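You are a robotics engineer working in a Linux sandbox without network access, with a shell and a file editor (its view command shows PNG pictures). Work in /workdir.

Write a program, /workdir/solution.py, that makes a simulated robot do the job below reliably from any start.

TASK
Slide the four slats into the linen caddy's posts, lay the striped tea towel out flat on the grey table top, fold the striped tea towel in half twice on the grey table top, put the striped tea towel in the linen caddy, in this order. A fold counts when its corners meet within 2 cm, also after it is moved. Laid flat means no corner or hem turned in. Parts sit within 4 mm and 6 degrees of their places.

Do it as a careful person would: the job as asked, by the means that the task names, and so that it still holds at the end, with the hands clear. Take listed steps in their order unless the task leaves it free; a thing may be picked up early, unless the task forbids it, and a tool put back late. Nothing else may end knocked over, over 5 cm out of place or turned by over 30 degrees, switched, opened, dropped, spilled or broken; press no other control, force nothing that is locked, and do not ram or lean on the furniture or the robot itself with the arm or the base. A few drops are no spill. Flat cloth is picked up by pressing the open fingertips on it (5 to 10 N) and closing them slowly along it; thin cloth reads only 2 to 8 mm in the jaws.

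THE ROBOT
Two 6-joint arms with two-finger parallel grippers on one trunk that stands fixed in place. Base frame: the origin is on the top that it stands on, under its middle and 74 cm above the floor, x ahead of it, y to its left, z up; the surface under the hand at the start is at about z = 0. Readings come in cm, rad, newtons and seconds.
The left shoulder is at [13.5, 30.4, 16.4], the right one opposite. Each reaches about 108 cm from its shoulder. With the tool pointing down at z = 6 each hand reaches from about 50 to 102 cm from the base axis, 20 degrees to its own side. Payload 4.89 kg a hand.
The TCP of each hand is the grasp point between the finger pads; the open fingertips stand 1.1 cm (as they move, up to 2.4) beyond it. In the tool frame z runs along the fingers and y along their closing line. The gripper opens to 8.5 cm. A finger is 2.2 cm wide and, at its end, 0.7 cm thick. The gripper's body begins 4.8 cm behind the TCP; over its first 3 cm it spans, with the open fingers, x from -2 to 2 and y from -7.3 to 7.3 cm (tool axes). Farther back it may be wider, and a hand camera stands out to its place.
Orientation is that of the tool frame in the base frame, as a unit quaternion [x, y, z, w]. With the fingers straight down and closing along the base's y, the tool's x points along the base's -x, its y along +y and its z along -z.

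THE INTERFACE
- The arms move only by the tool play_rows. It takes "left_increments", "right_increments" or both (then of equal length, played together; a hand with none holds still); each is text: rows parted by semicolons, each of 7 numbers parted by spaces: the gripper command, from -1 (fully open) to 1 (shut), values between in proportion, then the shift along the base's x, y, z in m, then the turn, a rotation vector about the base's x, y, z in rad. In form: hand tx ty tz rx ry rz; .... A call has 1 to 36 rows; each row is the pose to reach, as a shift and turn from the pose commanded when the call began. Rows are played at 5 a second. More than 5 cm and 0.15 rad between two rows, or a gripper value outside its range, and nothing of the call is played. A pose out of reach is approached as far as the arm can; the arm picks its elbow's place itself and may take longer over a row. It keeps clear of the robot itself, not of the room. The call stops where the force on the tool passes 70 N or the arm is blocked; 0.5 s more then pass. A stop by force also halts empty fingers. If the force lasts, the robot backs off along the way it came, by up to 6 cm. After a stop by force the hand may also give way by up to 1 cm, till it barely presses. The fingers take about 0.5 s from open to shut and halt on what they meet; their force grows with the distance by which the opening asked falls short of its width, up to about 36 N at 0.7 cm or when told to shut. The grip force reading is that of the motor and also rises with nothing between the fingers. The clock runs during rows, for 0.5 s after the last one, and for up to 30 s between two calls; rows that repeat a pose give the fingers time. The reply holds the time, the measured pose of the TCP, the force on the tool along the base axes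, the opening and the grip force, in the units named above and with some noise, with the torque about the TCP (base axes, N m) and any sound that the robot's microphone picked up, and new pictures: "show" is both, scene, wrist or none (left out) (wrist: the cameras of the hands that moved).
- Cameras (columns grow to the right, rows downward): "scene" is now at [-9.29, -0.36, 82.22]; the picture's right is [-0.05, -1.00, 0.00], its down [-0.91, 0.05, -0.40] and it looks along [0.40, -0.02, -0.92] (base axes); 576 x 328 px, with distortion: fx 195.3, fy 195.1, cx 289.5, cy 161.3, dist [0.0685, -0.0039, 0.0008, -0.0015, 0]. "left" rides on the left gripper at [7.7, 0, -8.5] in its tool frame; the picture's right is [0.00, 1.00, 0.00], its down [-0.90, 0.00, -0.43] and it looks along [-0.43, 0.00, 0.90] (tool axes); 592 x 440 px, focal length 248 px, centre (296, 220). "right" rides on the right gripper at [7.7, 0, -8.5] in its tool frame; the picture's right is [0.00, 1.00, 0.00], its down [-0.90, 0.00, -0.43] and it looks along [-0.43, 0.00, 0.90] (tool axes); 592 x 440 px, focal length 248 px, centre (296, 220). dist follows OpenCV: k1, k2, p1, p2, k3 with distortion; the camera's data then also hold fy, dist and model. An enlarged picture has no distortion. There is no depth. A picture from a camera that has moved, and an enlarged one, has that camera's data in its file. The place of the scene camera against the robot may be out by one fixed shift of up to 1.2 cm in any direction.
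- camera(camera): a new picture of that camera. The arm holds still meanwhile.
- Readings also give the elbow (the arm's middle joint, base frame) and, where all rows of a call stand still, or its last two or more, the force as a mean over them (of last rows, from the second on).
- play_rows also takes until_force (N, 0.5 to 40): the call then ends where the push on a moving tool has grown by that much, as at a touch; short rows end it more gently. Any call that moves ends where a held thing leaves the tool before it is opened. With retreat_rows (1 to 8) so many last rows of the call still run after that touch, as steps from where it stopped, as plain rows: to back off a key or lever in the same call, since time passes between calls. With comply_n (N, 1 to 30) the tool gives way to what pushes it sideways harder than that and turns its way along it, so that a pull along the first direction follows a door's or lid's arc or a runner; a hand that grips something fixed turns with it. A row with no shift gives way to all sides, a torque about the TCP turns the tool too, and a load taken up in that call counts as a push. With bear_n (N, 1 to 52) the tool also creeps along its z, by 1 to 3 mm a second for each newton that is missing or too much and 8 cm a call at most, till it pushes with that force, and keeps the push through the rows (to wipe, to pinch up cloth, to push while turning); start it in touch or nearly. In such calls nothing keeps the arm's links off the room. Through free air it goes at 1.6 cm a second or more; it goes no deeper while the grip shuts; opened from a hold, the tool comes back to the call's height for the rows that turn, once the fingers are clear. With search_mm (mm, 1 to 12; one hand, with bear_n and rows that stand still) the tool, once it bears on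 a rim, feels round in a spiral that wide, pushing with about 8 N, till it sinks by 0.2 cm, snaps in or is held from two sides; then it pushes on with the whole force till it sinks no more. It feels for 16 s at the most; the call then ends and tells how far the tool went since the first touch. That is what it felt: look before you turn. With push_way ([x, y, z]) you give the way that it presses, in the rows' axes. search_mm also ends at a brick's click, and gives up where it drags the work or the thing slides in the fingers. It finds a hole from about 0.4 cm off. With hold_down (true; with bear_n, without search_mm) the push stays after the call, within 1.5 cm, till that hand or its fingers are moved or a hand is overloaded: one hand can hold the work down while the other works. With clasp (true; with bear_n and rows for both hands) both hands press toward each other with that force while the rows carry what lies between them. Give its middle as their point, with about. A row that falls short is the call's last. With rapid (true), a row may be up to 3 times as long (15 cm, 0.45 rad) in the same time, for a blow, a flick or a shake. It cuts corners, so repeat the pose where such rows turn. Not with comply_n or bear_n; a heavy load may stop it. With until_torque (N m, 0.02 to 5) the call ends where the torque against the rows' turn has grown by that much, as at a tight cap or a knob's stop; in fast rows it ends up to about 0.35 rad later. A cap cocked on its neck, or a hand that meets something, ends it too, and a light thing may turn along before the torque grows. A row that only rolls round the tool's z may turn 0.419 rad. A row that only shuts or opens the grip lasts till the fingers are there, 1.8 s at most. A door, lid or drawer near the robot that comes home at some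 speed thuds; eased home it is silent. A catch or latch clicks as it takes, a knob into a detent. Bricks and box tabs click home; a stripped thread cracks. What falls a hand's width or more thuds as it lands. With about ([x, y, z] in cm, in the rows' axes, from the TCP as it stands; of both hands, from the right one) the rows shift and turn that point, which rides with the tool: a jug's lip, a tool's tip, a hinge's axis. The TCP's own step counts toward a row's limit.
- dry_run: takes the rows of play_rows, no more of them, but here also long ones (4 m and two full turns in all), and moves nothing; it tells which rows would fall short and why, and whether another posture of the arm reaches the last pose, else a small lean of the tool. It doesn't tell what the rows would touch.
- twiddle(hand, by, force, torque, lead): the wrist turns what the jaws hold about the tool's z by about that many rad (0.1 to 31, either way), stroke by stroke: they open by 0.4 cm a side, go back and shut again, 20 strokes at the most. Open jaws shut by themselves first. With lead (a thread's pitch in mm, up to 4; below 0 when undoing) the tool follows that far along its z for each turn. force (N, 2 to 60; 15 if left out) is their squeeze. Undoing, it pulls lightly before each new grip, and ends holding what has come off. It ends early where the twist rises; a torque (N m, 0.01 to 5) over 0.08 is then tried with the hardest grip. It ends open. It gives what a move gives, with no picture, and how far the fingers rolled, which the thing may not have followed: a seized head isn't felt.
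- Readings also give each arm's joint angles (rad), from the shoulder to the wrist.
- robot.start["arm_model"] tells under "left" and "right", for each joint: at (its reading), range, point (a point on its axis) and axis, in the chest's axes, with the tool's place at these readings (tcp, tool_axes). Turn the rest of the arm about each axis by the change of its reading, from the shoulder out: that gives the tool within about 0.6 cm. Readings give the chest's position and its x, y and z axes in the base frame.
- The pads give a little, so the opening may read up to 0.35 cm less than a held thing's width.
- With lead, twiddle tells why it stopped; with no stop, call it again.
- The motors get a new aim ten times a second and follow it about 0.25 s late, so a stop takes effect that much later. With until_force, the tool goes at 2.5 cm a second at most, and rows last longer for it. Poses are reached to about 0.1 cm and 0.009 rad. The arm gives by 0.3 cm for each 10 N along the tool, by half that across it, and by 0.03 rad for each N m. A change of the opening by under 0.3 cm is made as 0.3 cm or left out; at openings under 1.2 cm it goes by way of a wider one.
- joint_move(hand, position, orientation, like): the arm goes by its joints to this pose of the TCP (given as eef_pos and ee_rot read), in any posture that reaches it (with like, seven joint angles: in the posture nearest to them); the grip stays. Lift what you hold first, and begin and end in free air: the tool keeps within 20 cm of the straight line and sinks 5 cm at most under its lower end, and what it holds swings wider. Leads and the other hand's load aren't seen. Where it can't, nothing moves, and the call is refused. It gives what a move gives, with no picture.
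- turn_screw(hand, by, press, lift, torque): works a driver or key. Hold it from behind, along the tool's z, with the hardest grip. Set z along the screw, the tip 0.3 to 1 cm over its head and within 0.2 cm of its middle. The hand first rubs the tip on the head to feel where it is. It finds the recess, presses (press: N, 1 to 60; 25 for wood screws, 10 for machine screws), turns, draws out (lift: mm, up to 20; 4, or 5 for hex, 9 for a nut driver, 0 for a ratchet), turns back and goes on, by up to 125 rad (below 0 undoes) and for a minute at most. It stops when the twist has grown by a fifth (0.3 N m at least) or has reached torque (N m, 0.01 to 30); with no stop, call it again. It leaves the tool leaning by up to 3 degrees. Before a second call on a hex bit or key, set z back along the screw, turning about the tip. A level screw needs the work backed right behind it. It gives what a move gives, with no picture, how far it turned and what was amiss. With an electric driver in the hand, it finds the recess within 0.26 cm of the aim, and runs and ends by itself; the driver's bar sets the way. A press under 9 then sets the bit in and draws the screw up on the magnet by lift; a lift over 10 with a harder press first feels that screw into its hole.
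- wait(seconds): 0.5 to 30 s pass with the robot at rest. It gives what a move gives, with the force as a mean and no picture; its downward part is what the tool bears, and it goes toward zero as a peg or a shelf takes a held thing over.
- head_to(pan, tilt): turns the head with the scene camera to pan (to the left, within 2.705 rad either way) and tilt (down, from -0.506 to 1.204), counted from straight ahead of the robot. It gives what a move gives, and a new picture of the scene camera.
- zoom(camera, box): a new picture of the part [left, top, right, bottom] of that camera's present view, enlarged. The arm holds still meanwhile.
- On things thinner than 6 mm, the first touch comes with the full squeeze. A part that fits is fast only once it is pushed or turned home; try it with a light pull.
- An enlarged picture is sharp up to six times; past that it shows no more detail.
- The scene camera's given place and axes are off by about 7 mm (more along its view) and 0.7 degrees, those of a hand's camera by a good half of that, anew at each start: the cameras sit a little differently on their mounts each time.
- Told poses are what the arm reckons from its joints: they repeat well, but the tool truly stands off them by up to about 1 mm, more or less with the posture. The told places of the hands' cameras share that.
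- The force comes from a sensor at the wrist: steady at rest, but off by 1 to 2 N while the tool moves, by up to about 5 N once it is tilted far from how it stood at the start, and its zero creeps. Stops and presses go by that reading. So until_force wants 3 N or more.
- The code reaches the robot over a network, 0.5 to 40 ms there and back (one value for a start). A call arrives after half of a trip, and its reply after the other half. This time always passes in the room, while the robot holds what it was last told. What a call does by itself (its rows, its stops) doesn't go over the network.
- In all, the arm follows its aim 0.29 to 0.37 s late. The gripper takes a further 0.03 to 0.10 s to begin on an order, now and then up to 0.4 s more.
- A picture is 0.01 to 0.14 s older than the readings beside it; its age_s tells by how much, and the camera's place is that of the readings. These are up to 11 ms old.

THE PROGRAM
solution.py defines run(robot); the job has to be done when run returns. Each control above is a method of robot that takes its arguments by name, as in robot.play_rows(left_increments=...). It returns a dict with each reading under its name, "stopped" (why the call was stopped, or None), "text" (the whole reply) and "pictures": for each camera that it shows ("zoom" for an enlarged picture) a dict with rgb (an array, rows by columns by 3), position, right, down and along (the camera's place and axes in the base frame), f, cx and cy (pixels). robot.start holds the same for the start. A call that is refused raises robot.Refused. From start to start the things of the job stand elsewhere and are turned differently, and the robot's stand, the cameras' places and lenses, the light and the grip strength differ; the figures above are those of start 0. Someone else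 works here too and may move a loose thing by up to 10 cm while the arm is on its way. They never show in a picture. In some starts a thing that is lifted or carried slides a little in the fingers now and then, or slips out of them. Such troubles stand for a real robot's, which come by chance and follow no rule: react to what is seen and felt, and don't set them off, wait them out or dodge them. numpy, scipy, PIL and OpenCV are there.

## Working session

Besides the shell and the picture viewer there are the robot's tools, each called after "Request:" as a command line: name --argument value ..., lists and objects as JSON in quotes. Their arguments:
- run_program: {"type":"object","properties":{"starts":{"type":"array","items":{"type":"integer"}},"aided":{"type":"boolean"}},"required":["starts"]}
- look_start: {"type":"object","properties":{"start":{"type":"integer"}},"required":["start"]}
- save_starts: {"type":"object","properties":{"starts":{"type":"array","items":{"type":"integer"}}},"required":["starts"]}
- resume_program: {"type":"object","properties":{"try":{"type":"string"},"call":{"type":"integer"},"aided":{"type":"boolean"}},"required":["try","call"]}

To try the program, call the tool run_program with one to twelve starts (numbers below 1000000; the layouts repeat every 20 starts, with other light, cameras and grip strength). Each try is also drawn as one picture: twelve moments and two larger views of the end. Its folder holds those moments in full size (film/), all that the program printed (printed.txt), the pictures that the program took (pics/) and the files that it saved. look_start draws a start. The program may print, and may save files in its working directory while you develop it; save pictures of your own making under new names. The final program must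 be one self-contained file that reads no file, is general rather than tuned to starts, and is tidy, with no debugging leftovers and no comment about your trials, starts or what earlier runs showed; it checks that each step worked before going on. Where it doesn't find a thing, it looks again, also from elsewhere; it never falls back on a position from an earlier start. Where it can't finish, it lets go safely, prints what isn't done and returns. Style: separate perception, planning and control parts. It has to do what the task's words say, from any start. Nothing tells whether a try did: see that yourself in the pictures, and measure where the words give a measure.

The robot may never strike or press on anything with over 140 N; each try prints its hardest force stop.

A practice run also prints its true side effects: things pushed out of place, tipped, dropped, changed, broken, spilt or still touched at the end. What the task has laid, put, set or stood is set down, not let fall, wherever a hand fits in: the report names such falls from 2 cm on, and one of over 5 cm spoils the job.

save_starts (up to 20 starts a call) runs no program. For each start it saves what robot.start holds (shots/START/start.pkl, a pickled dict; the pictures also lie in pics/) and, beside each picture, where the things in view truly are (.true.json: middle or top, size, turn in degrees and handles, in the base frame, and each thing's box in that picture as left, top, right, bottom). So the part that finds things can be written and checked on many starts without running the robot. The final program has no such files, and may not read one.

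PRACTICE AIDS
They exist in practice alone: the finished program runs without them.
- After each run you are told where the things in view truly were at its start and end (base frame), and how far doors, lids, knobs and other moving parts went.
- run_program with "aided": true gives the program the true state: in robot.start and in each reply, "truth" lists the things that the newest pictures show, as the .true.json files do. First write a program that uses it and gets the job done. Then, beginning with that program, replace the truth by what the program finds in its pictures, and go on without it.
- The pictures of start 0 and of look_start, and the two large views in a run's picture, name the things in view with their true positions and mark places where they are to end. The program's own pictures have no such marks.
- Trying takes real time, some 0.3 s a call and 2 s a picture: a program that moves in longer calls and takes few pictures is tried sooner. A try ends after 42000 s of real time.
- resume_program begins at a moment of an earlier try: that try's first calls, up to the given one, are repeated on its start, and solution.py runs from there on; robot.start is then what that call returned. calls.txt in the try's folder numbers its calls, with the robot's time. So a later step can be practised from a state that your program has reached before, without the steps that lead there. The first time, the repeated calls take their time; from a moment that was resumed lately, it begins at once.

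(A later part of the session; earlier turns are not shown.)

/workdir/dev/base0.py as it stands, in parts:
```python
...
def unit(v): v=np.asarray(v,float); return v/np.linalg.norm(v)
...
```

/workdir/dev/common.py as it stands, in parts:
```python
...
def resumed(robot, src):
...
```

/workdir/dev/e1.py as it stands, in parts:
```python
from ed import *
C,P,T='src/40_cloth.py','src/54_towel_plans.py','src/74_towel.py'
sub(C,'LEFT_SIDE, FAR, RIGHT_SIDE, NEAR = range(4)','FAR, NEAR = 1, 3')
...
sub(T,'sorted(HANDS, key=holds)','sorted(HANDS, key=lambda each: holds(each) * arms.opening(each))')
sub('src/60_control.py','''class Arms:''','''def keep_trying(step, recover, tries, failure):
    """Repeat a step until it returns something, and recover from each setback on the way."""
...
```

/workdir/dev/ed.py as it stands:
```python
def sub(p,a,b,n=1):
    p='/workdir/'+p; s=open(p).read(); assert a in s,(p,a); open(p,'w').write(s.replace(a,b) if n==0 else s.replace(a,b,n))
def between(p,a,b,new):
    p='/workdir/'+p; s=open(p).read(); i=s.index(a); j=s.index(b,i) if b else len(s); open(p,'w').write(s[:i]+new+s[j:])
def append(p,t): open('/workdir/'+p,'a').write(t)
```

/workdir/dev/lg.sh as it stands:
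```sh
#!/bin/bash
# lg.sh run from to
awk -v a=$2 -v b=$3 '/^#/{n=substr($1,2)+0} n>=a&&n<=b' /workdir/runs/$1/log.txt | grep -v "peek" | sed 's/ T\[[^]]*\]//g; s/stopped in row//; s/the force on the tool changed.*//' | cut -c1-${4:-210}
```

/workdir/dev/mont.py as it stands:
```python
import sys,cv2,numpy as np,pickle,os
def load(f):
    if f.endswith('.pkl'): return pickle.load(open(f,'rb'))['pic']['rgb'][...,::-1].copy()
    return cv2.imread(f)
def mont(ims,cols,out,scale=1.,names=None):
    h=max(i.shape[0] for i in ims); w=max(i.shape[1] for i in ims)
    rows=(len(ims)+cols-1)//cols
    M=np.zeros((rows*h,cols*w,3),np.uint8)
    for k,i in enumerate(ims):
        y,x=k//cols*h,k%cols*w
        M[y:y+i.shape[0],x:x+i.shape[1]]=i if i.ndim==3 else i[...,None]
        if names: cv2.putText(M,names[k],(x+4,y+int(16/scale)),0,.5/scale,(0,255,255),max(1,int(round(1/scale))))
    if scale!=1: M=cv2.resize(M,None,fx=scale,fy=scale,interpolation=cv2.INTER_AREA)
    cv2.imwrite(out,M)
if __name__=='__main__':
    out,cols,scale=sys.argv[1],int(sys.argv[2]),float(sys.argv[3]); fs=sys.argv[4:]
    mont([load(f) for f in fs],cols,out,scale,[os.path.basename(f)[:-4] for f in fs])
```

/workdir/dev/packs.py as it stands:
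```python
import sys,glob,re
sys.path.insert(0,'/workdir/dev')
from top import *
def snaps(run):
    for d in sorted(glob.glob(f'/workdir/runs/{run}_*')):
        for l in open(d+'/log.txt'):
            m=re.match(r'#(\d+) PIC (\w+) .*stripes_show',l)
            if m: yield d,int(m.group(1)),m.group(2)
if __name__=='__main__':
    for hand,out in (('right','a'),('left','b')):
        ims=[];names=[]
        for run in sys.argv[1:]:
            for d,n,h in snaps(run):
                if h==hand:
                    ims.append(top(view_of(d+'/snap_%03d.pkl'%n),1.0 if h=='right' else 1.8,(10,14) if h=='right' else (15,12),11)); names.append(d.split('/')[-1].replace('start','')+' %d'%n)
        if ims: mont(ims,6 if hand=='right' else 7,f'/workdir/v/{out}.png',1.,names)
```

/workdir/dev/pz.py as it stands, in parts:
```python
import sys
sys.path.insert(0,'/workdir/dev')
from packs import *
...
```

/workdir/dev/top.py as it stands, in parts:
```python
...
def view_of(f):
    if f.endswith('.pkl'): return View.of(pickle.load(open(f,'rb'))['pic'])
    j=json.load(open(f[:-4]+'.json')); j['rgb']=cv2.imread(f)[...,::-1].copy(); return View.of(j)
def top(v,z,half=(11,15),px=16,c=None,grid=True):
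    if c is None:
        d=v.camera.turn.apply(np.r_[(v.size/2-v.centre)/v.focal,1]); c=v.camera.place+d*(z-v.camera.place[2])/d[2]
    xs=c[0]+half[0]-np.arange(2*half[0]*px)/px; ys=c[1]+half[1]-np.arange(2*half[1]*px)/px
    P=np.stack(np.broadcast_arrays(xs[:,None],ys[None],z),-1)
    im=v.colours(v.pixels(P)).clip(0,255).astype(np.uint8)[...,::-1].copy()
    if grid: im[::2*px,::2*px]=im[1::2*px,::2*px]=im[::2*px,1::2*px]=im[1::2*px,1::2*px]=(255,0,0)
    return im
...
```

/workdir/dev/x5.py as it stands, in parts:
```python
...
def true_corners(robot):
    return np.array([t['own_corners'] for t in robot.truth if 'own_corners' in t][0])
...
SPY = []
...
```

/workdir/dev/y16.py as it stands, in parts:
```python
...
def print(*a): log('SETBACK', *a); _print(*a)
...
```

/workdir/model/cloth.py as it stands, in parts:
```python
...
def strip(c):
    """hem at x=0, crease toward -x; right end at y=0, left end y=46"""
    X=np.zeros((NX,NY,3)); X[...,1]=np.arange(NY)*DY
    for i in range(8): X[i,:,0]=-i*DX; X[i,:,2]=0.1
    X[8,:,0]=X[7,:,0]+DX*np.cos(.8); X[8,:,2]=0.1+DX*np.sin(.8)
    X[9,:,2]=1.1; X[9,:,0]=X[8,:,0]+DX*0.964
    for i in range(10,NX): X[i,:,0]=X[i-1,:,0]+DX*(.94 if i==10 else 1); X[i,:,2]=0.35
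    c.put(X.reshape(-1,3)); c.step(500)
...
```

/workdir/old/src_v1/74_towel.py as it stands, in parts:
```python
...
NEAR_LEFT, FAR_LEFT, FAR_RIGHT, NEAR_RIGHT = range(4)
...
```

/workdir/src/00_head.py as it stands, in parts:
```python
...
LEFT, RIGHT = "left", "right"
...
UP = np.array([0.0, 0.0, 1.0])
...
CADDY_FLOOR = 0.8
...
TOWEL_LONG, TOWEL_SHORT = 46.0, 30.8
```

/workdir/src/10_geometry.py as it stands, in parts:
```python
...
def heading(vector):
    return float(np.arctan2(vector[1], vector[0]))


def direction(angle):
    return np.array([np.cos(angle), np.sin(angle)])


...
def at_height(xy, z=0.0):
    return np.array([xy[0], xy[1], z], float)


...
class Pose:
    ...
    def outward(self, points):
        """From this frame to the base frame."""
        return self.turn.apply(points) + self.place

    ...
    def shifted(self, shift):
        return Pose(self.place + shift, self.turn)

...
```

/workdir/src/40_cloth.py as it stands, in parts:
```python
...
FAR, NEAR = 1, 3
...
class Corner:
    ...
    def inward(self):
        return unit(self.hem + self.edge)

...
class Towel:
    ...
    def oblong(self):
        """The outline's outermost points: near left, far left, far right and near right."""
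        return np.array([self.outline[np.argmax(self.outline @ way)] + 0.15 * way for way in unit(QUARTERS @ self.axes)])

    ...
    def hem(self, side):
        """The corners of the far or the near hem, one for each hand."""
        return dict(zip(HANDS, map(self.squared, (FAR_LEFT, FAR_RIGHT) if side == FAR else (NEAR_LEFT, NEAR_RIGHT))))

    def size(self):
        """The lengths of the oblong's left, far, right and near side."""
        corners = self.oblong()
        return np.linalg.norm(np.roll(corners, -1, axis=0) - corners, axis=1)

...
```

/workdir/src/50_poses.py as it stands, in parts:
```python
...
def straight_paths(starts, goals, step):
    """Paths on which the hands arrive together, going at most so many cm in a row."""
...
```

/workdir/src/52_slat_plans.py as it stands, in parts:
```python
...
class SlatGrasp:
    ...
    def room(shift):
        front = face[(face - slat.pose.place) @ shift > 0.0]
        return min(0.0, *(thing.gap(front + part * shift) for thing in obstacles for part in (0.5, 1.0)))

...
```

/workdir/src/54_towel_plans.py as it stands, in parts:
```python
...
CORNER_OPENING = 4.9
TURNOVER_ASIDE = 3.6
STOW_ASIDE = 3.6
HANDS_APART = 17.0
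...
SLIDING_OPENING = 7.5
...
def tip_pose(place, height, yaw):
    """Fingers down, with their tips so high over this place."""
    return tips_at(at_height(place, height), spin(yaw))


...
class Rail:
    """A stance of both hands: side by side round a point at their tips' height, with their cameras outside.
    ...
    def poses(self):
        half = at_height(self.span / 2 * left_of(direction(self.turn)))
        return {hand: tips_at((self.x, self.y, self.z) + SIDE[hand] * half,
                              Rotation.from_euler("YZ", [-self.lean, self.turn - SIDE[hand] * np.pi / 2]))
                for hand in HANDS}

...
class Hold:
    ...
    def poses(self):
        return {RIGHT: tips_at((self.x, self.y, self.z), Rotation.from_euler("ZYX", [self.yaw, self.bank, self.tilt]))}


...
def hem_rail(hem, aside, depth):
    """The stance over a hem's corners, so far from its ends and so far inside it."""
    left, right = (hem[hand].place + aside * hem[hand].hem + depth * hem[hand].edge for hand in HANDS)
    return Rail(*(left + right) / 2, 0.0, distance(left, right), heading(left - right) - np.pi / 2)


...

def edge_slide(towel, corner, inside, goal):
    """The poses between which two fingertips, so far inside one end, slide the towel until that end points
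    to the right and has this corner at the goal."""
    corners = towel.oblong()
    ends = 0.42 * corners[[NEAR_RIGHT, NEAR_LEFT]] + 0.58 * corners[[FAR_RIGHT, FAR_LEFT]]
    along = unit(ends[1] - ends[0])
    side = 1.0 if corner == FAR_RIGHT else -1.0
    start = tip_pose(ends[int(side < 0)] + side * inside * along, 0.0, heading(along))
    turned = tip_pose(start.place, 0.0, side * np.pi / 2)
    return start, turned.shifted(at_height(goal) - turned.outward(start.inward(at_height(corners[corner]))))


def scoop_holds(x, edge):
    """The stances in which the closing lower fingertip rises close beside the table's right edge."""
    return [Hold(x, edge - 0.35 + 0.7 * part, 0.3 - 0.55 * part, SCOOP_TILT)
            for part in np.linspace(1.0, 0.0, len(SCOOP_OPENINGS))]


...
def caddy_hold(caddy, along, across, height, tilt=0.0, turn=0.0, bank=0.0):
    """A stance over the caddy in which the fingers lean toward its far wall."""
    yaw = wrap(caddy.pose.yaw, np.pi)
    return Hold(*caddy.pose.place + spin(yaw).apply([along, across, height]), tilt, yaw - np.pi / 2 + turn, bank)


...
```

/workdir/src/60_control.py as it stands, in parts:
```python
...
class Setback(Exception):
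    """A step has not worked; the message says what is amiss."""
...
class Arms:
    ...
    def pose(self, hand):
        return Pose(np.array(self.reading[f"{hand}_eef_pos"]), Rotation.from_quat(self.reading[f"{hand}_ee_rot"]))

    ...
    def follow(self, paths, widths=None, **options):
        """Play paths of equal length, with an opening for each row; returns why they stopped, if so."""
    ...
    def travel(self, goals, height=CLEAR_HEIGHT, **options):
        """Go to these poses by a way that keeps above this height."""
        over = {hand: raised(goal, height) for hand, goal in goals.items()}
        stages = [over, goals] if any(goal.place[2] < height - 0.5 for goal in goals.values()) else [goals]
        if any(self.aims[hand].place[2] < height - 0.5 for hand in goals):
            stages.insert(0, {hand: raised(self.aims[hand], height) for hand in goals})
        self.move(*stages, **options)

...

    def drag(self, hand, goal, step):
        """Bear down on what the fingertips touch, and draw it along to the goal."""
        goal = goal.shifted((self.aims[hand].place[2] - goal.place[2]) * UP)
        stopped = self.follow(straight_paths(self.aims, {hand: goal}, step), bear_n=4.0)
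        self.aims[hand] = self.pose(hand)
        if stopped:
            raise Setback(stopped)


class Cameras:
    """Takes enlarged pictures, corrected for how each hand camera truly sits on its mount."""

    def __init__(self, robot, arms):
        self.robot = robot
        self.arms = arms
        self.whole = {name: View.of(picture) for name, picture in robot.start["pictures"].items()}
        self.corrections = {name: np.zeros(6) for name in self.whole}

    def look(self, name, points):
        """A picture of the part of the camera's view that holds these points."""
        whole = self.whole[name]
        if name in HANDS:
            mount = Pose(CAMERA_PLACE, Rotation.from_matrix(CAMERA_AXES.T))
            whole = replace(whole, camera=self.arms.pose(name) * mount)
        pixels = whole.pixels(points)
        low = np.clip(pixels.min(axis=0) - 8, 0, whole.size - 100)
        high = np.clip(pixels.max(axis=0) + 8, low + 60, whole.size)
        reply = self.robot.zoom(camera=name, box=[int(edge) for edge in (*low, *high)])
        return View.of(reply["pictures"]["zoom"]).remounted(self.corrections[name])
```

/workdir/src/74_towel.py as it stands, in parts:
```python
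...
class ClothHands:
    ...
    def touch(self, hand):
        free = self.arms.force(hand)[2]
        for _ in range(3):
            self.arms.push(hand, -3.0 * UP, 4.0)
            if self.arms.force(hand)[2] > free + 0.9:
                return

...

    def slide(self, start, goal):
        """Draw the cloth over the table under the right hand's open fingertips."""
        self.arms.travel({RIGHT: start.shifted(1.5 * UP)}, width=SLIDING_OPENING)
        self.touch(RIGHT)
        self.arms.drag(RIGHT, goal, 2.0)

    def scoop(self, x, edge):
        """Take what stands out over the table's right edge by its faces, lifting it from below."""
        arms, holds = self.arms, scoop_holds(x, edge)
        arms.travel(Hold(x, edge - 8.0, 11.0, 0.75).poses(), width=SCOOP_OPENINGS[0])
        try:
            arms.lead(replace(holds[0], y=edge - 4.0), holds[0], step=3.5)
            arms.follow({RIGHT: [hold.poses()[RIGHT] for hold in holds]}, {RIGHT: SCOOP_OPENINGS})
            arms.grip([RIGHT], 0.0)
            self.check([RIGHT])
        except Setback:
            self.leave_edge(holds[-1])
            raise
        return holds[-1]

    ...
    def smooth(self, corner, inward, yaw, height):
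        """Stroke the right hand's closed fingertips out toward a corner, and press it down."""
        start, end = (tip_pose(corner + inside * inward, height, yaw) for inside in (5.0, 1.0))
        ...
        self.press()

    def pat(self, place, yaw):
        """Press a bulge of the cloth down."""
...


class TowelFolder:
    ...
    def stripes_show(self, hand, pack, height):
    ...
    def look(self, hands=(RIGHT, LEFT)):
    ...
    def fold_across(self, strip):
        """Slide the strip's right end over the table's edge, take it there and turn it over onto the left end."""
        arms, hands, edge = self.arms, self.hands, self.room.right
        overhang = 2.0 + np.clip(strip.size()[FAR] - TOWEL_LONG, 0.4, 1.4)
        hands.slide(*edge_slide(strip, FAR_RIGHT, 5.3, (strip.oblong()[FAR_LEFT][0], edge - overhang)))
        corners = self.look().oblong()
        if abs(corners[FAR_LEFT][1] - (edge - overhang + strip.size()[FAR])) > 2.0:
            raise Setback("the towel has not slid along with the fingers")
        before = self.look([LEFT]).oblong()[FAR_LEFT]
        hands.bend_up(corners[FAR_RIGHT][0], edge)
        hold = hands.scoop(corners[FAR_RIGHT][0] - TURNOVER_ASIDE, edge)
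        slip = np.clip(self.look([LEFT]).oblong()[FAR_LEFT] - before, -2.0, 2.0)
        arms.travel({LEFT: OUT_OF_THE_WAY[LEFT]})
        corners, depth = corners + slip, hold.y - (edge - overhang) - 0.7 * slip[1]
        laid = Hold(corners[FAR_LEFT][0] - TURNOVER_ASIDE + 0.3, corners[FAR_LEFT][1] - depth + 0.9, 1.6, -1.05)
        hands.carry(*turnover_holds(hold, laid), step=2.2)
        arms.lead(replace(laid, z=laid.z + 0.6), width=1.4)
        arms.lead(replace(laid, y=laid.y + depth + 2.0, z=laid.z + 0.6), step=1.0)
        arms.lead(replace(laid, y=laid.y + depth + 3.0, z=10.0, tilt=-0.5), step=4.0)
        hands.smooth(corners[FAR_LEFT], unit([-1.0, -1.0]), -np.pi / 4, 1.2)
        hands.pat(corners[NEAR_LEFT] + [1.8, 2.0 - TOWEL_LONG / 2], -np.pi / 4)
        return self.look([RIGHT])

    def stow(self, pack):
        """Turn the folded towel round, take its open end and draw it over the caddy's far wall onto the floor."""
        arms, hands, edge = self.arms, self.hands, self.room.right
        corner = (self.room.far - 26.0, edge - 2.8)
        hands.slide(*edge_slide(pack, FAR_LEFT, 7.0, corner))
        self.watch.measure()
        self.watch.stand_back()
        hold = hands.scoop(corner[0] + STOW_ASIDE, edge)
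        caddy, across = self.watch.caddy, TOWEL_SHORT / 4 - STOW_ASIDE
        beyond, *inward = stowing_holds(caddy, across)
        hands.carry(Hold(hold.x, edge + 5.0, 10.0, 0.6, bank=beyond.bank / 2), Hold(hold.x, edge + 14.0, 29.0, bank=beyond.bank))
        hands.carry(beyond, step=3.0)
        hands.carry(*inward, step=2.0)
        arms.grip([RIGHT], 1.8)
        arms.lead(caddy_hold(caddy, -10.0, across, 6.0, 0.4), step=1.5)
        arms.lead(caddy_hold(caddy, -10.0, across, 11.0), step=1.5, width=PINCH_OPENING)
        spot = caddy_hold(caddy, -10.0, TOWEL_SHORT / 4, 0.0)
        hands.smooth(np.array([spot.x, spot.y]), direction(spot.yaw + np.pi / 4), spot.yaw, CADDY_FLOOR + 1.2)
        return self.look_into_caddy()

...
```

```bash
cd /workdir && cat > /tmp/e.py <<'EOF'
import sys; sys.path.insert(0,'/workdir/dev')
from ed import *
P='src/54_towel_plans.py'; T='src/74_towel.py'; C='src/60_control.py'
sub(P,'TURNOVER_ASIDE = 3.6\nSTOW_ASIDE = 3.6','TURNOVER_ASIDE = 3.5\nSTOW_ASIDE = 4.5')
between(P,'def edge_slide','def scoop_holds','''def strip_slide(strip, room, overhang):
    """The poses between which both hands slide the strip, until it stands out so far over the table's right edge."""
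    aside, depth = 5.3, 6.8
    start = hem_rail(strip.hem(FAR), aside, depth)
    goal = Rail(min(start.x, room.far - 2.5 - depth), room.right - overhang + aside + start.span / 2, 0.0, start.span)
    return start.poses(), goal.poses()


def pack_slide(pack, goal):
    """The poses between which the right hand turns the folded towel round, until its open corner lies at the goal."""
    corners = pack.oblong()
    closed_end, open_end = 0.42 * corners[[NEAR_RIGHT, NEAR_LEFT]] + 0.58 * corners[[FAR_RIGHT, FAR_LEFT]]
    along = unit(open_end - closed_end)
    start = tip_pose(open_end - 7.0 * along, 0.0, heading(along))
    turned = tip_pose(start.place, 0.0, -np.pi / 2)
    corner = turned.outward(start.inward(at_height(corners[FAR_LEFT])))
    return {RIGHT: start}, {RIGHT: turned.shifted(at_height(goal) - corner)}


''')
between(C,'    def drag(','\n\nclass Cameras','''    def drag(self, goals, step):
        """Bear down on what the fingertips touch, and draw it along to the goals."""
        goals = {hand: goal.shifted((self.aims[hand].place[2] - goal.place[2]) * UP) for hand, goal in goals.items()}
        stopped = self.follow(straight_paths(self.aims, goals, step), bear_n=4.0)
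        self.aims.update({hand: self.pose(hand) for hand in goals})
        if stopped:
            raise Setback(stopped)
''')
between(T,'    def slide(','    def scoop(','''    def slide(self, starts, goals):
        """Draw the cloth over the table under the open fingertips."""
        self.arms.travel({hand: pose.shifted(1.5 * UP) for hand, pose in starts.items()}, width=SLIDING_OPENING)
        for hand in starts:
            self.touch(hand)
        self.arms.drag(goals, 2.0)

''')
sub(T,'hands.slide(*edge_slide(strip, FAR_RIGHT, 5.3, (strip.oblong()[FAR_LEFT][0], edge - overhang)))','hands.slide(*strip_slide(strip, self.room, overhang))')
sub(T,'edge_slide(pack, FAR_LEFT, 7.0, corner)','pack_slide(pack, corner)')
sub(T,'''        spot = caddy_hold(caddy, -10.0, TOWEL_SHORT / 4, 0.0)
        hands.smooth(np.array([spot.x, spot.y]), direction(spot.yaw + np.pi / 4), spot.yaw, CADDY_FLOOR + 1.2)
''','''        tips, bulge = caddy_hold(caddy, -10.0, TOWEL_SHORT / 4, 0.0), caddy_hold(caddy, 9.0, -3.5, 0.0)
        hands.smooth(np.array([tips.x, tips.y]), direction(tips.yaw + np.pi / 4), tips.yaw, CADDY_FLOOR + 1.2)
        hands.pat((bulge.x, bulge.y), bulge.yaw)
''')
EOF
python3 /tmp/e.py && grep -n "drag(\|edge_slide" src/*.py; cat dev/wbase.py bw.sh; grep -n "STAGE" runs/088_start217/log.txt
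```

```text
src/60_control.py:124:    def drag(self, goals, step):
src/72_slats.py:191:        arms.drag(LEFT, over.shifted(clearing_shift(slat, self.watch.caddy, self.watch.beside(slat))), 1.0)
src/74_towel.py:82:        self.arms.drag(goals, 2.0)
def shot(tag, cams=('right', 'scene')):
    s, c = SPY[0], SPY[1]; p = np.array(s.last['right_eef_pos'])
    log('PEEK', tag)
    for cam in cams:
        if cam == 'scene': c.look('scene', np.r_[block(p - [-5, 4, p[2] / 2], (14, 16), 0), [p + [0, 0, 3]]])
        else: s.camera(camera=cam)
def watch_from_right(arms, caddy):
    pass
def stow_try(robot, src, ways, aside=STOW_ASIDE, peeks=False, end=None):
    arms, cams, watch, f = resumed(robot, src); hands = f.hands; edge = f.room.right; caddy = watch.caddy
    B = ways[0][5] if len(ways[0]) > 5 else 0.0
    hold = hands.scoop(f.room.far - 26.0 + aside, edge)
    log('TEST', dict(ways=ways, aside=aside))
    hands.carry(Hold(hold.x, edge + 5.0, 10.0, 0.6, 0.0, B / 2), Hold(hold.x, edge + 14.0, 29.0, 0.0, 0.0, B))
    def H(w):
        h = caddy_hold(caddy, *w[:4]); return replace(h, yaw=h.yaw + (w[4] if len(w) > 4 else 0), bank=w[5] if len(w) > 5 else 0)
    hands.carry(H(ways[0]), step=3.0)
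    if peeks:
        shot(0)
        for k, w in enumerate(ways[1:]): hands.carry(H(w), step=2.0); shot(k + 1)
    else: hands.carry(*map(H, ways[1:]), step=2.0)
    along, across = ways[-1][:2]; rest = ways[-1][4:]
    arms.grip([RIGHT], 1.8)
    arms.lead(H((along - 2.0, across, 6.0, 0.4, *rest)), step=1.5)
    arms.lead(caddy_hold(caddy, along - 2.0, across, 11.0), step=1.5, width=PINCH_OPENING)
    spot = caddy_hold(caddy, along - 2.0, across + aside, 0.0)
    hands.smooth(np.array([spot.x, spot.y]), direction(spot.yaw + np.pi / 4), spot.yaw, CADDY_FLOOR + 1.2)
    if end: end(arms, hands, caddy)
    pack = f.look_into_caddy(); ok = f.stripes_show(LEFT, pack, CADDY_FLOOR + 1.0); c = true_corners(SPY[0])
    print('RESULT stripes', ok, 'spread %.1f' % np.linalg.norm(c[:, None] - c, axis=-1).max(), 'top', [t['top_z'] for t in SPY[0].truth if 'own_corners' in t], pack.size())
NOW = [(16, -2.4, 29, .4), (15, -2.4, 16, .4), (3, 3.9, 8, .5), (-4, 6.3, 5.2, .5), (-8, 4.8, 3.4, .4)]
import re, ast
def logged_strip(robot, src):
    """the strip as it is now"""
def side_shot(tag, cams=('scene',)):
    s, c = SPY[0], SPY[1]; log('PEEK', tag); y = SPY[2]
    for cam in cams:
        if cam == 'scene': c.look('scene', np.r_[block(y + [-9, -15], (11, 21), 0), block(y + [-9, -15], (6, 12), 12)])
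        else: s.camera(camera=cam)
ARCH = [(0.04, 0.7, 4.0, 0.84, 0.12, -0.31), (0.16, 3.2, 7.5, 0.0, 0.45, -0.45), (0.35, 7.0, 12.4, -0.3, 0.57, -0.43),
        (0.59, 9.0, 13.6, -0.64, 0.56, -0.28), (0.81, 8.6, 9.4, -0.97, 0.46, -0.14),
        (0.94, 4.0, 5.2, -1.05, 0.19, -0.05), (0.97, 0.0, 3.2, -1.05, 0.0, 0.0)]
def fold_try(robot, src, arch=ARCH, peeks=(), aside=TURNOVER_ASIDE, first=None, after=None, held=False, offset=(0.3, 0.9)):
    arms, cams, watch, f = resumed(robot, src); hands = f.hands; edge = f.room.right
    strip = f.look()
    if first: first(arms, hands, strip); strip = f.look()
    overhang = 2.0 + np.clip(strip.size()[FAR] - TOWEL_LONG, 0.4, 1.4)
    hands.slide(*edge_slide(strip, FAR_RIGHT, 5.3, (strip.oblong()[FAR_LEFT][0], edge - overhang)))
    corners = f.look().oblong()
    hands.bend_up(corners[FAR_RIGHT][0], edge)
    hold = hands.scoop(corners[FAR_RIGHT][0] - aside, edge)
    log('STATE', repr(dict(corners=corners.tolist(), hold=[float(v) for v in astuple(hold)], depth=float(hold.y - (edge - overhang)), n=SPY[0].n)))
    turn_try(arms, hands, f, corners, hold, hold.y - (edge - overhang), arch, peeks, aside, after, offset)
def held_try(robot, src, arch=ARCH, peeks=(), after=None, offset=(0.3, 0.9), aside=TURNOVER_ASIDE, **k):
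    arms, cams, watch, f = resumed(robot, src); arms.widths[RIGHT] = 0.0
    st = [ast.literal_eval(l[6:]) for l in open('/workdir/runs/%s_start%d/log.txt' % (src, seed())) if l.startswith('STATE')][0]
    turn_try(arms, f.hands, f, np.array(st['corners']), Hold(*st['hold']), st['depth'], arch, peeks, aside, after, offset, **k)
def turn_try(arms, hands, f, corners, hold, depth, arch, peeks, aside, after, offset, step=2.2):
    SPY.append(corners[FAR_LEFT])
    laid = Hold(corners[FAR_LEFT][0] - aside + offset[0], corners[FAR_LEFT][1] - depth + offset[1], 1.6, -1.05)
    holds = [Hold(blend(hold, laid, a[0]).x - a[1], blend(hold, laid, a[0]).y, *a[2:]) for a in arch] + [laid]
    log('TEST', dict(arch=arch)); k = 0
    for p in list(peeks) + [len(holds) - 1]:
        hands.carry(*holds[k:p + 1], step=step); k = p + 1
        if peeks: side_shot(p, ('scene', 'right'))
    arms.lead(replace(laid, z=laid.z + 0.6), width=1.4)
    arms.lead(replace(laid, y=laid.y + depth + 2.0, z=laid.z + 0.6), step=1.0)
    arms.lead(replace(laid, y=laid.y + depth + 3.0, z=10.0, tilt=-0.5), step=4.0)
    hands.smooth(corners[FAR_LEFT], unit([-1.0, -1.0]), -np.pi / 4, 1.2)
    hands.pat(corners[NEAR_LEFT] + [1.8, 2.0 - TOWEL_LONG / 2], -np.pi / 4)
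    def result():
        pack = f.look([RIGHT]); ok = f.stripes_show(RIGHT, pack, 1.0); c = true_corners(SPY[0])
        print('RESULT stripes', ok, 'spread %.1f' % np.linalg.norm(c[:, None] - c, axis=-1).max(), 'top', [t['top_z'] for t in SPY[0].truth if 'own_corners' in t], pack.size()); return pack
    pack = result()
    if after: after(arms, hands, pack, corners); result()
#!/bin/bash
cd /workdir; cat src/*.py dev/harness.py dev/common.py dev/wbase.py dev/$1.py > solution.py; python3 -m py_compile solution.py && echo built
124:STAGE slats 120
327:STAGE flat 287
342:STAGE fold1 299
391:STAGE fold2 341
422:STAGE stowed 368
```

```bash
cd /workdir && sed -i 's/arms.drag(LEFT, over.shifted(clearing_shift(slat, self.watch.caddy, self.watch.beside(slat))), 1.0)/arms.drag({LEFT: over.shifted(clearing_shift(slat, self.watch.caddy, self.watch.beside(slat)))}, 1.0)/' src/72_slats.py && sed -n 183,195p src/72_slats.py && cat > dev/w8.py <<'EOF'
def go(robot):
    arms, cams, watch, f = resumed(robot, '088')
    f.last_attempt = True
    pack = f.fold_across(f.look()); c = true_corners(SPY[0])
    print('RESULT', f.stripes_show(RIGHT, pack, 1.0), 'spread %.1f' % np.linalg.norm(c[:, None] - c, axis=-1).max(), pack.size())
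    pack = f.stow(pack); c = true_corners(SPY[0])
    print('RESULT', f.stripes_show(LEFT, pack, 1.8), 'spread %.1f' % np.linalg.norm(c[:, None] - c, axis=-1).max(), pack.size())
EOF
./bw.sh w8
```

```text
    def draw_clear(self, slat, grasp):
        """Slide a slat away from its neighbours with the fingertips."""
        arms = self.arms
        over = Pose(slat.pose.place + (FINGERTIP + 3.0) * UP, grasp.pose.turn)
        arms.travel({LEFT: over})
        arms.grip([LEFT], 0.5)
        arms.push(LEFT, -4.0 * UP, 4.0)
        arms.drag({LEFT: over.shifted(clearing_shift(slat, self.watch.caddy, self.watch.beside(slat)))}, 1.0)
        self.release(LEFT)

    def let_go(self):
        """After a setback: empty hands draw back, and a slat that is still held is set down."""
built
```

Request:
resume_program --try "088_start217" --call 299 --aided true

```text
start 217: the program ran to its end; ended at 780 s after 79 calls; force stops 0; side effects: none; picture: runs/113_start217/film.png
truly, at the start (base frame, cm): linen caddy middle [45.5, 7.5, 3.2], turned 90.0 degrees; long green slat middle [43.5, 23.1, 3.3], turned 179.0 degrees; short green slat middle [43.6, 26.5, 3.3], turned 179.0 degrees; short green slat middle [43.6, 29.9, 3.3], turned 179.0 degrees; long green slat middle [43.6, 33.3, 3.3], turned 179.0 degrees; striped tea towel middle [44.3, -27.4, 2.1], its own corners [[32.4, -29.8, 0.1], [35.9, -20.3, 0.1], [41.0, -20.1, 0.1], [53.1, -34.0, 0.1]], 21% lying open; grey table top top [27.0, -11.0, 0.0], turned 90.0 degrees; linen caddy top [45.5, 7.5, 0.8], turned 90.0 degrees; slat rack middle [43.6, 28.2, 1.1], turned 89.0 degrees
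truly, at the end (base frame, cm): linen caddy middle [45.5, 7.5, 3.2], turned 90.0 degrees; long green slat middle [45.5, -3.6, 3.3], turned -180.0 degrees; short green slat middle [59.5, 7.4, 3.3], turned 90.0 degrees; short green slat middle [31.5, 7.4, 3.3], turned 90.0 degrees; long green slat middle [45.5, 18.4, 3.3], turned -180.0 degrees; striped tea towel middle [46.1, 7.6, 1.3], its own corners [[34.1, 14.5, 1.2], [36.0, 13.3, 1.2], [34.9, 13.2, 1.0], [34.8, 13.1, 0.9]], 26% lying open; grey table top top [27.0, -11.0, 0.0], turned 90.0 degrees; linen caddy top [45.5, 7.5, 0.8], turned 90.0 degrees; slat rack middle [43.6, 28.1, 1.1], turned 89.0 degrees
RESULT True spread 2.2 [16.4  23.08 16.62 22.18]
RESULT True spread 2.2 [22.54 15.94 22.88 16.46]
```

```bash
cd /workdir && dev/lg.sh 113_start217 1 52 230 | grep -v NOTE; python3 dev/packs.py 113
```

```text
#1 t=600.3 go/resumed/begin/prepared | l [48.08, 54.04, 30.03] y-0.5 F[0.1, -0.8, 1.4] op8.52 | r [46.14, -33.5, 44.53] y-0.1 F[-0.3, -0.7, 0.8] op8.52 
#2 PIC left go/resumed/begin/prepared ([[64.0, -59.7, 0.1], [64.3, -59.3, 0.7], [64.3, -13.8, 0.2], [64.1, -13.9, 0.1]], 0.52, 1.8)
#3 PIC right go/resumed/begin/prepared ([[64.0, -59.7, 0.1], [64.3, -59.3, 0.7], [64.3, -13.8, 0.2], [64.1, -13.9, 0.1]], 0.52, 1.8)
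#4 PIC scene go/resumed/begin/prepared ([[64.0, -59.7, 0.1], [64.3, -59.3, 0.7], [64.3, -13.8, 0.2], [64.1, -13.9, 0.1]], 0.52, 1.8)
CORR left 0.041900198226361145 -0.08424359806412085 -0.740585075338457 0.006465204438337408 0.0009146447650411038 0.0017481175655532355
CORR right -0.1497753683380033 -0.5871990797654848 -0.29640955380507034 -0.007904968966408696 -0.004937935185882786 -0.0021762053542536573
CADDY 45.49935056293864 7.424732092835517 -1.8075790540230465e-05 0.0011336346178279142
find_room Room(66.775, -70.725, BP([45.5   7.42 -0.  ] y0.06)[0. 0.])
#5 t=601.1 o/look/look/overview/glance/travel/move/complete | l [47.97, 53.97, 30.03] y0.1 F[0.1, 0.0, 0.2] op8.52 | r [46.22, -33.53, 44.51] y-0.1 F[-0.7, -0.5, 1.0] op8.52 
#6 t=602.1 go/look/look/overview/glance/rest | l [47.96, 53.98, 30.03] y0.1 F[0.3, 0.1, 0.1] op8.52 | r [46.22, -33.53, 44.52] y-0.1 F[-0.4, -0.5, 1.0] op8.52 
#7 PIC right go/look/look/overview/glance/look ([[64.0, -59.7, 0.1], [64.3, -59.3, 0.7], [64.3, -13.8, 0.2], [64.1, -13.9, 0.1]], 0.52, 1.8)
TOWEL  area 0.52 size [15.18 46.23 16.09 46.79] uneven 0.7 oblong [[49.2, -12.3], [64.3, -13.5], [64.7, -59.7], [48.6, -59.0]] [([64.6, -59.6], 1.04), ([64.2, -13.6], 1.0)]
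#8 t=607.7 go/fold_across/slide/travel/move/complete | l [57.77, -18.41, 3.9] y-89.5 F[0.3, -0.7, -0.1] op7.52 | r [58.0, -54.46, 3.94] y90.2 F[-0.6, -0.4, 1.7] op7.52 
#9 t=610.2 go/fold_across/slide/touch/push | l [57.81, -18.46, 1.66] y-89.5 F[-0.2, 0.0, 1.5] op7.52 STOP  10 (left hand): 
#10 t=612.8 go/fold_across/slide/touch/push | r [58.05, -54.46, 1.71] y90.2 F[-0.7, -0.2, 2.6] op7.56 STOP  10 (right hand): 
#11 t=615.4 go/fold_across/slide/drag | l [57.57, -31.75, 1.64] y-89.9 F[1.4, 2.1, 3.9] op7.56 | r [57.44, -67.8, 1.69] y89.8 F[0.2, 1.0, 4.8] op7.56 
#12 t=621.4 s/look/look/overview/glance/travel/move/complete | l [47.94, 54.03, 29.83] y0.2 F[0.5, -0.8, 0.2] op8.52 | r [46.28, -33.56, 44.44] y-0.2 F[-0.6, -0.7, 0.8] op8.52 
#13 t=622.4 go/fold_across/look/look/overview/glance/rest | l [47.94, 54.01, 29.83] y0.2 F[0.2, -0.6, 0.6] op8.52 | r [46.28, -33.58, 44.44] y-0.1 F[-0.7, -0.7, 0.7] op8.52 
#14 PIC right go/fold_across/look/look/overview/glance/look ([[63.4, -72.9, -0.7], [63.7, -72.7, 0.2], [64.2, -27.2, 0.2], [64.0, -27.3, 0.1]], 0.51, 1.8)
TOWEL  area 0.49 size [15.5  43.27 15.95 44.47] uneven 0.5 oblong [[49.0, -25.8], [64.5, -27.0], [64.0, -70.3], [48.0, -70.2]] [([63.9, -70.2], 1.1), ([64.4, -27.1], 1.0)]
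#15 t=626.7 s/look/look/overview/glance/travel/move/complete | l [45.08, -11.61, 44.31] y0.2 F[0.0, -0.1, 0.2] op8.52 | r [48.03, -42.03, 29.95] y-0.1 F[-0.5, 0.1, 1.3] op8.52 
#16 t=627.7 go/fold_across/look/look/overview/glance/rest | l [45.1, -11.58, 44.32] y0.2 F[0.1, 0.1, 0.4] op8.52 | r [48.03, -42.0, 29.96] y-0.1 F[-0.2, 0.0, 1.4] op8.52 
#17 PIC left go/fold_across/look/look/overview/glance/look ([[63.4, -72.9, -0.7], [63.7, -72.7, 0.2], [64.2, -27.2, 0.2], [64.0, -27.3, 0.1]], 0.51, 1.8)
TOWEL  area 0.49 size [15.39 43.21 15.94 44.11] uneven 1.3 oblong [[49.0, -26.1], [64.4, -27.1], [64.0, -70.3], [48.0, -70.2]] [([64.3, -27.2], 1.01)]
#18 t=631.0 o/fold_across/bend_up/scoop/travel/move/complete | r [63.18, -80.39, 12.66] y0.3 F[-0.4, -0.3, 0.8] op6.04 
#19 t=634.0 go/fold_across/bend_up/scoop/lead/complete | r [63.21, -72.66, 0.3] y0.3 F[0.0, -0.3, 1.0] op6.04 
#20 t=635.4 go/fold_across/bend_up/scoop | r [63.19, -73.43, 0.89] y0.2 F[0.6, 0.2, 0.8] op2.4 
#21 t=636.4 go/fold_across/bend_up/scoop/grip | r [63.2, -73.42, 0.98] y0.2 F[0.0, 1.4, 3.9] op0.24 
#22 t=642.6 go/fold_across/bend_up/lead/complete | r [62.85, -73.45, 1.39] y0.2 F[0.1, 0.5, 2.0] op0.24 
#23 t=643.8 go/fold_across/bend_up/leave_edge/grip | r [62.85, -73.46, 1.36] y0.0 F[-0.2, 0.6, 1.1] op6.04 
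#24 t=646.8 go/fold_across/bend_up/leave_edge/lead/complete | r [63.09, -80.2, 12.69] y0.1 F[-0.1, 0.5, 0.4] op6.04 
#25 t=647.6 go/fold_across/scoop/travel/move/complete | r [60.47, -80.39, 12.66] y0.1 F[-0.2, 0.6, 0.7] op6.04 
#26 t=650.6 go/fold_across/scoop/lead/complete | r [60.49, -72.7, 0.32] y0.4 F[0.4, 0.0, 1.0] op6.04 
#27 t=652.0 go/fold_across/scoop | r [60.52, -73.39, 0.88] y0.3 F[0.6, 1.0, 0.9] op2.4 
#28 t=653.0 go/fold_across/scoop/grip | r [60.51, -73.34, 1.0] y0.4 F[0.3, 1.6, 5.2] op0.24 
#29 t=653.8 s/look/look/overview/glance/travel/move/complete | l [45.09, -11.57, 44.32] y0.2 F[0.3, 0.0, 0.5] op8.52 
#30 t=654.8 go/fold_across/look/look/overview/glance/rest | l [45.09, -11.57, 44.32] y0.2 F[0.3, -0.5, 0.6] op8.52 | r [60.51, -73.34, 0.99] y0.4 F[0.1, 1.6, 5.1] op0.24 
#31 PIC left go/fold_across/look/look/overview/glance/look ([[63.2, -73.2, 0.2], [63.3, -72.6, 1.4], [64.2, -27.2, 0.2], [64.0, -27.3, 0.1]], 0.51, 1.8)
TOWEL  area 0.48 size [15.14 43.18 16.67 39.92] uneven 2.8 oblong [[49.1, -26.2], [64.2, -27.1], [64.0, -70.3], [47.9, -66.1]] [([63.9, -70.2], 1.1), ([64.1, -27.2], 1.01)]
#32 t=659.1 go/fold_across/travel/move/complete | l [47.9, 53.96, 29.83] y0.1 F[0.2, -0.4, -0.1] op8.52 
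#33 t=666.9 go/fold_across/carry/lead/complete | r [52.42, -55.61, 14.47] y32.8 F[0.1, 0.2, 1.1] op0.24 
#34 t=674.6 go/fold_across/carry/lead/complete | r [61.14, -26.06, 2.76] y-0.3 F[0.2, -1.5, 4.4] op0.24 
#35 t=675.4 go/fold_across/lead/complete | r [61.12, -26.07, 3.33] y-0.4 F[0.4, -0.3, 3.2] op1.44 
#36 t=677.6 go/fold_across/lead/complete | r [61.11, -21.96, 3.33] y-0.4 F[0.7, -0.8, 3.2] op1.44 
#37 t=679.8 go/fold_across/lead/complete | r [61.13, -21.92, 12.04] y-0.1 F[0.3, -0.9, 2.1] op1.44 
#38 t=683.4 go/fold_across/smooth/travel/move/complete | r [60.75, -30.59, 3.59] y-45.0 F[0.0, 0.0, 1.8] op0.48 
#39 t=684.8 go/fold_across/smooth/move/complete | r [63.59, -27.71, 3.52] y-45.0 F[-0.5, -0.4, 1.5] op0.52 
#40 t=686.2 go/fold_across/smooth/press/touch/push | r [63.63, -27.73, 3.01] y-45.0 F[-0.3, -0.1, 3.1] op0.52 STOP  4 (right hand): 
#41 t=687.6 go/fold_across/smooth/press/move/complete | r [63.56, -27.74, 12.98] y-45.0 F[0.0, -0.7, 1.1] op0.52 
#42 t=690.6 go/fold_across/pat/travel/move/complete | r [50.65, -46.81, 7.37] y-45.0 F[0.4, -0.8, 1.4] op1.48 
#43 t=693.2 go/fold_across/pat/press/touch/push | r [50.67, -46.8, 4.4] y-45.0 F[0.0, -0.4, 1.6] op1.52 
#44 t=695.2 go/fold_across/pat/press/touch/push | r [50.72, -46.85, 2.89] y-45.0 F[0.2, -0.6, 3.6] op1.48 STOP  8 (right hand): 
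#45 t=696.6 go/fold_across/pat/press/move/complete | r [50.62, -46.8, 12.93] y-45.0 F[0.2, 0.0, 0.7] op1.52 
#46 t=699.4 s/look/look/overview/glance/travel/move/complete | l [47.91, 54.02, 29.81] y0.1 F[0.0, -0.1, 0.0] op8.52 | r [46.25, -33.53, 44.51] y-0.2 F[0.1, -0.5, 1.1] op8.52 
#47 t=700.4 go/fold_across/look/look/overview/glance/rest | l [47.91, 54.02, 29.81] y0.1 F[0.7, -0.3, -0.3] op8.52 | r [46.26, -33.54, 44.5] y-0.2 F[0.3, -0.3, 1.2] op8.52 
#48 PIC right go/fold_across/look/look/overview/glance/look ([[65.3, -25.6, 0.4], [64.1, -27.5, 0.4], [64.4, -26.9, 0.3], [64.2, -27.1, 0.1]], 0.26, 3.9)
TOWEL  area 0.27 size [16.4  23.08 16.62 22.18] uneven 0.8 oblong [[49.3, -25.7], [65.7, -25.4], [65.4, -48.5], [48.8, -47.8]] [([65.5, -48.2], 0.55), ([65.6, -25.5], 0.91)]
#49 PIC right go/stripes_show/look ([[65.3, -25.6, 0.4], [64.1, -27.5, 0.4], [64.4, -26.9, 0.3], [64.2, -27.1, 0.1]], 0.26, 3.9)
#50 t=704.9 go/stow/slide/travel/move/complete | r [58.72, -32.51, 3.87] y89.0 F[0.1, 0.0, 1.1] op7.52 
#51 t=707.2 go/stow/slide/touch/push | r [58.73, -32.51, 1.92] y89.0 F[-0.8, 0.0, 3.1] op7.52 STOP  9 (right hand): 
#52 t=715.0 go/stow/slide/drag | r [51.23, -55.35, 1.87] y-31.9 F[0.6, 1.0, 4.2] op7.56 
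```

```bash
cd /workdir && python3 - <<'EOF'
import sys; sys.path.insert(0,'dev')
from top import *
d='runs/113_start217/'
ims=[top(view_of(d+'snap_049.pkl'),0.6,(5,6),50,c=(62,-28))]
import glob
last=sorted(glob.glob(d+'snap_*.pkl'))[-1]
ims.append(top(view_of(last),1.3,(5,6),50,c=(36,12)))
ims.append(top(view_of(d+'snap_031.pkl'),0.6,(5,6),50,c=(61,-70)))
mont(ims,3,'v/a.png',1.,['table','caddy','held'])
EOF
dev/lg.sh 112_start240 232 257 200 | grep -v NOTE | cut -c1-12,50-200
```

```text
#232 t=432.8ead/complete | r [64.05, -70.13, 12.6] y0.1 F[-1.6, 1.2, -0.8] op6.03 
#233 t=433.7ove/complete | r [61.61, -70.23, 12.6] y0.0 F[-2.1, 1.9, -1.3] op6.03 
#234 t=436.8ead/complete | r [61.6, -62.66, 0.22] y0.4 F[-3.2, 2.0, -3.0] op6.03 
#235 t=438.3across/scoop | r [61.59, -63.35, 0.8] y0.4 F[-2.7, 3.2, -1.6] op2.41 
#236 t=439.5s/scoop/grip | r [61.59, -63.34, 0.83] y0.3 F[-2.6, 3.0, -0.3] op0.29 
#237 t=440.4ove/complete | l [45.08, -2.52, 44.52] y-0.2 F[0.4, -1.0, -0.3] op8.53 
#238 t=441.4/glance/rest | l [45.08, -2.52, 44.52] y-0.2 F[0.5, -1.2, -0.1] op8.53 | r [61.59, -63.34, 0.83] y0.3 F[-2.7, 3.1, -0.4] op0.29 
#239 PIC lefw/glance/look ([[64.1, -62.8, 0.8], [64.1, -62.9, 0.6], [64.4, -17.5, 0.1], [64.4, -17.4, 0.3]], 0.53, 1.7)
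TOWEL  area neven 0.8 oblong [[48.9, -16.5], [64.6, -17.6], [64.8, -60.2], [48.6, -60.1]] [([64.7, -60.1], 1.06), ([64.5, -17.7], 1.01)]
#240 t=445.5ove/complete | l [48.02, 53.93, 30.0] y-0.3 F[0.4, -1.8, 0.0] op8.53 
#241 t=453.4ead/complete | r [53.37, -45.79, 14.42] y32.4 F[0.5, 0.7, -1.3] op0.29 
#242 t=461.5ead/complete | r [61.55, -16.49, 2.69] y-0.3 F[1.5, 0.9, -0.9] op0.29 
#243 t=463.1ead/complete | r [61.56, -16.47, 3.27] y-0.3 F[1.8, 0.9, -0.7] op1.36 
#244 t=465.5ead/complete | r [61.48, -12.23, 3.27] y-0.3 F[1.2, 0.5, -0.9] op1.36 
#245 t=467.8ead/complete | r [61.56, -12.19, 11.96] y-0.3 F[0.4, 0.2, 0.2] op1.36 
#246 t=471.5ove/complete | r [61.0, -20.79, 3.49] y-44.9 F[-0.4, 0.7, 0.0] op0.55 
#247 t=473.0ove/complete | r [63.8, -17.96, 3.48] y-44.9 F[-0.3, -0.3, 1.2] op0.55 
#248 t=474.5s/touch/push | r [63.86, -17.96, 2.91] y-44.9 F[-0.7, -0.2, 2.5] op0.55 STOP  5 (right hand): 
#249 t=476.0ove/complete | r [63.79, -17.96, 12.93] y-44.9 F[-0.3, -0.1, -0.2] op0.52 
#250 t=479.1ove/complete | r [50.58, -37.48, 7.42] y-44.9 F[-0.2, 0.3, 1.0] op1.51 
#251 t=481.9s/touch/push | r [50.6, -37.47, 4.46] y-44.9 F[-0.6, -0.4, 1.2] op1.51 
#252 t=483.9s/touch/push | r [50.69, -37.44, 2.96] y-44.9 F[-0.8, 0.6, 3.1] op1.57 STOP  8 (right hand): 
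#253 t=485.4ove/complete | r [50.55, -37.44, 12.96] y-44.9 F[-0.1, 0.2, 0.7] op1.57 
#254 t=488.4ove/complete | l [48.03, 53.93, 30.0] y-0.3 F[0.5, -1.8, 0.0] op8.53 | r [46.0, -24.35, 44.54] y-0.0 F[-1.0, 0.3, 1.1] op8.53 
#255 t=489.4/glance/rest | l [48.03, 53.93, 30.0] y-0.3 F[0.3, -2.0, -0.1] op8.53 | r [46.01, -24.37, 44.54] y-0.1 F[-0.7, 0.6, 0.9] op8.53 
#256 PIC rigew/glance/look ([[63.8, -16.8, 0.5], [64.0, -16.6, 0.6], [64.3, -17.5, 0.1], [64.3, -17.4, 0.3]], 0.26, 2.9)
TOWEL  area neven 0.6 oblong [[48.4, -16.7], [64.4, -16.5], [66.2, -39.9], [49.4, -39.1]] [([66.1, -39.8], 0.91), ([64.3, -16.6], 1.04)]
STAGE fold2 
  > lies_fol
#257 PIC rigipes_show/look ([[63.8, -16.8, 0.5], [64.0, -16.6, 0.6], [64.3, -17.5, 0.1], [64.3, -17.4, 0.3]], 0.26, 2.9)
  > stripes_
```

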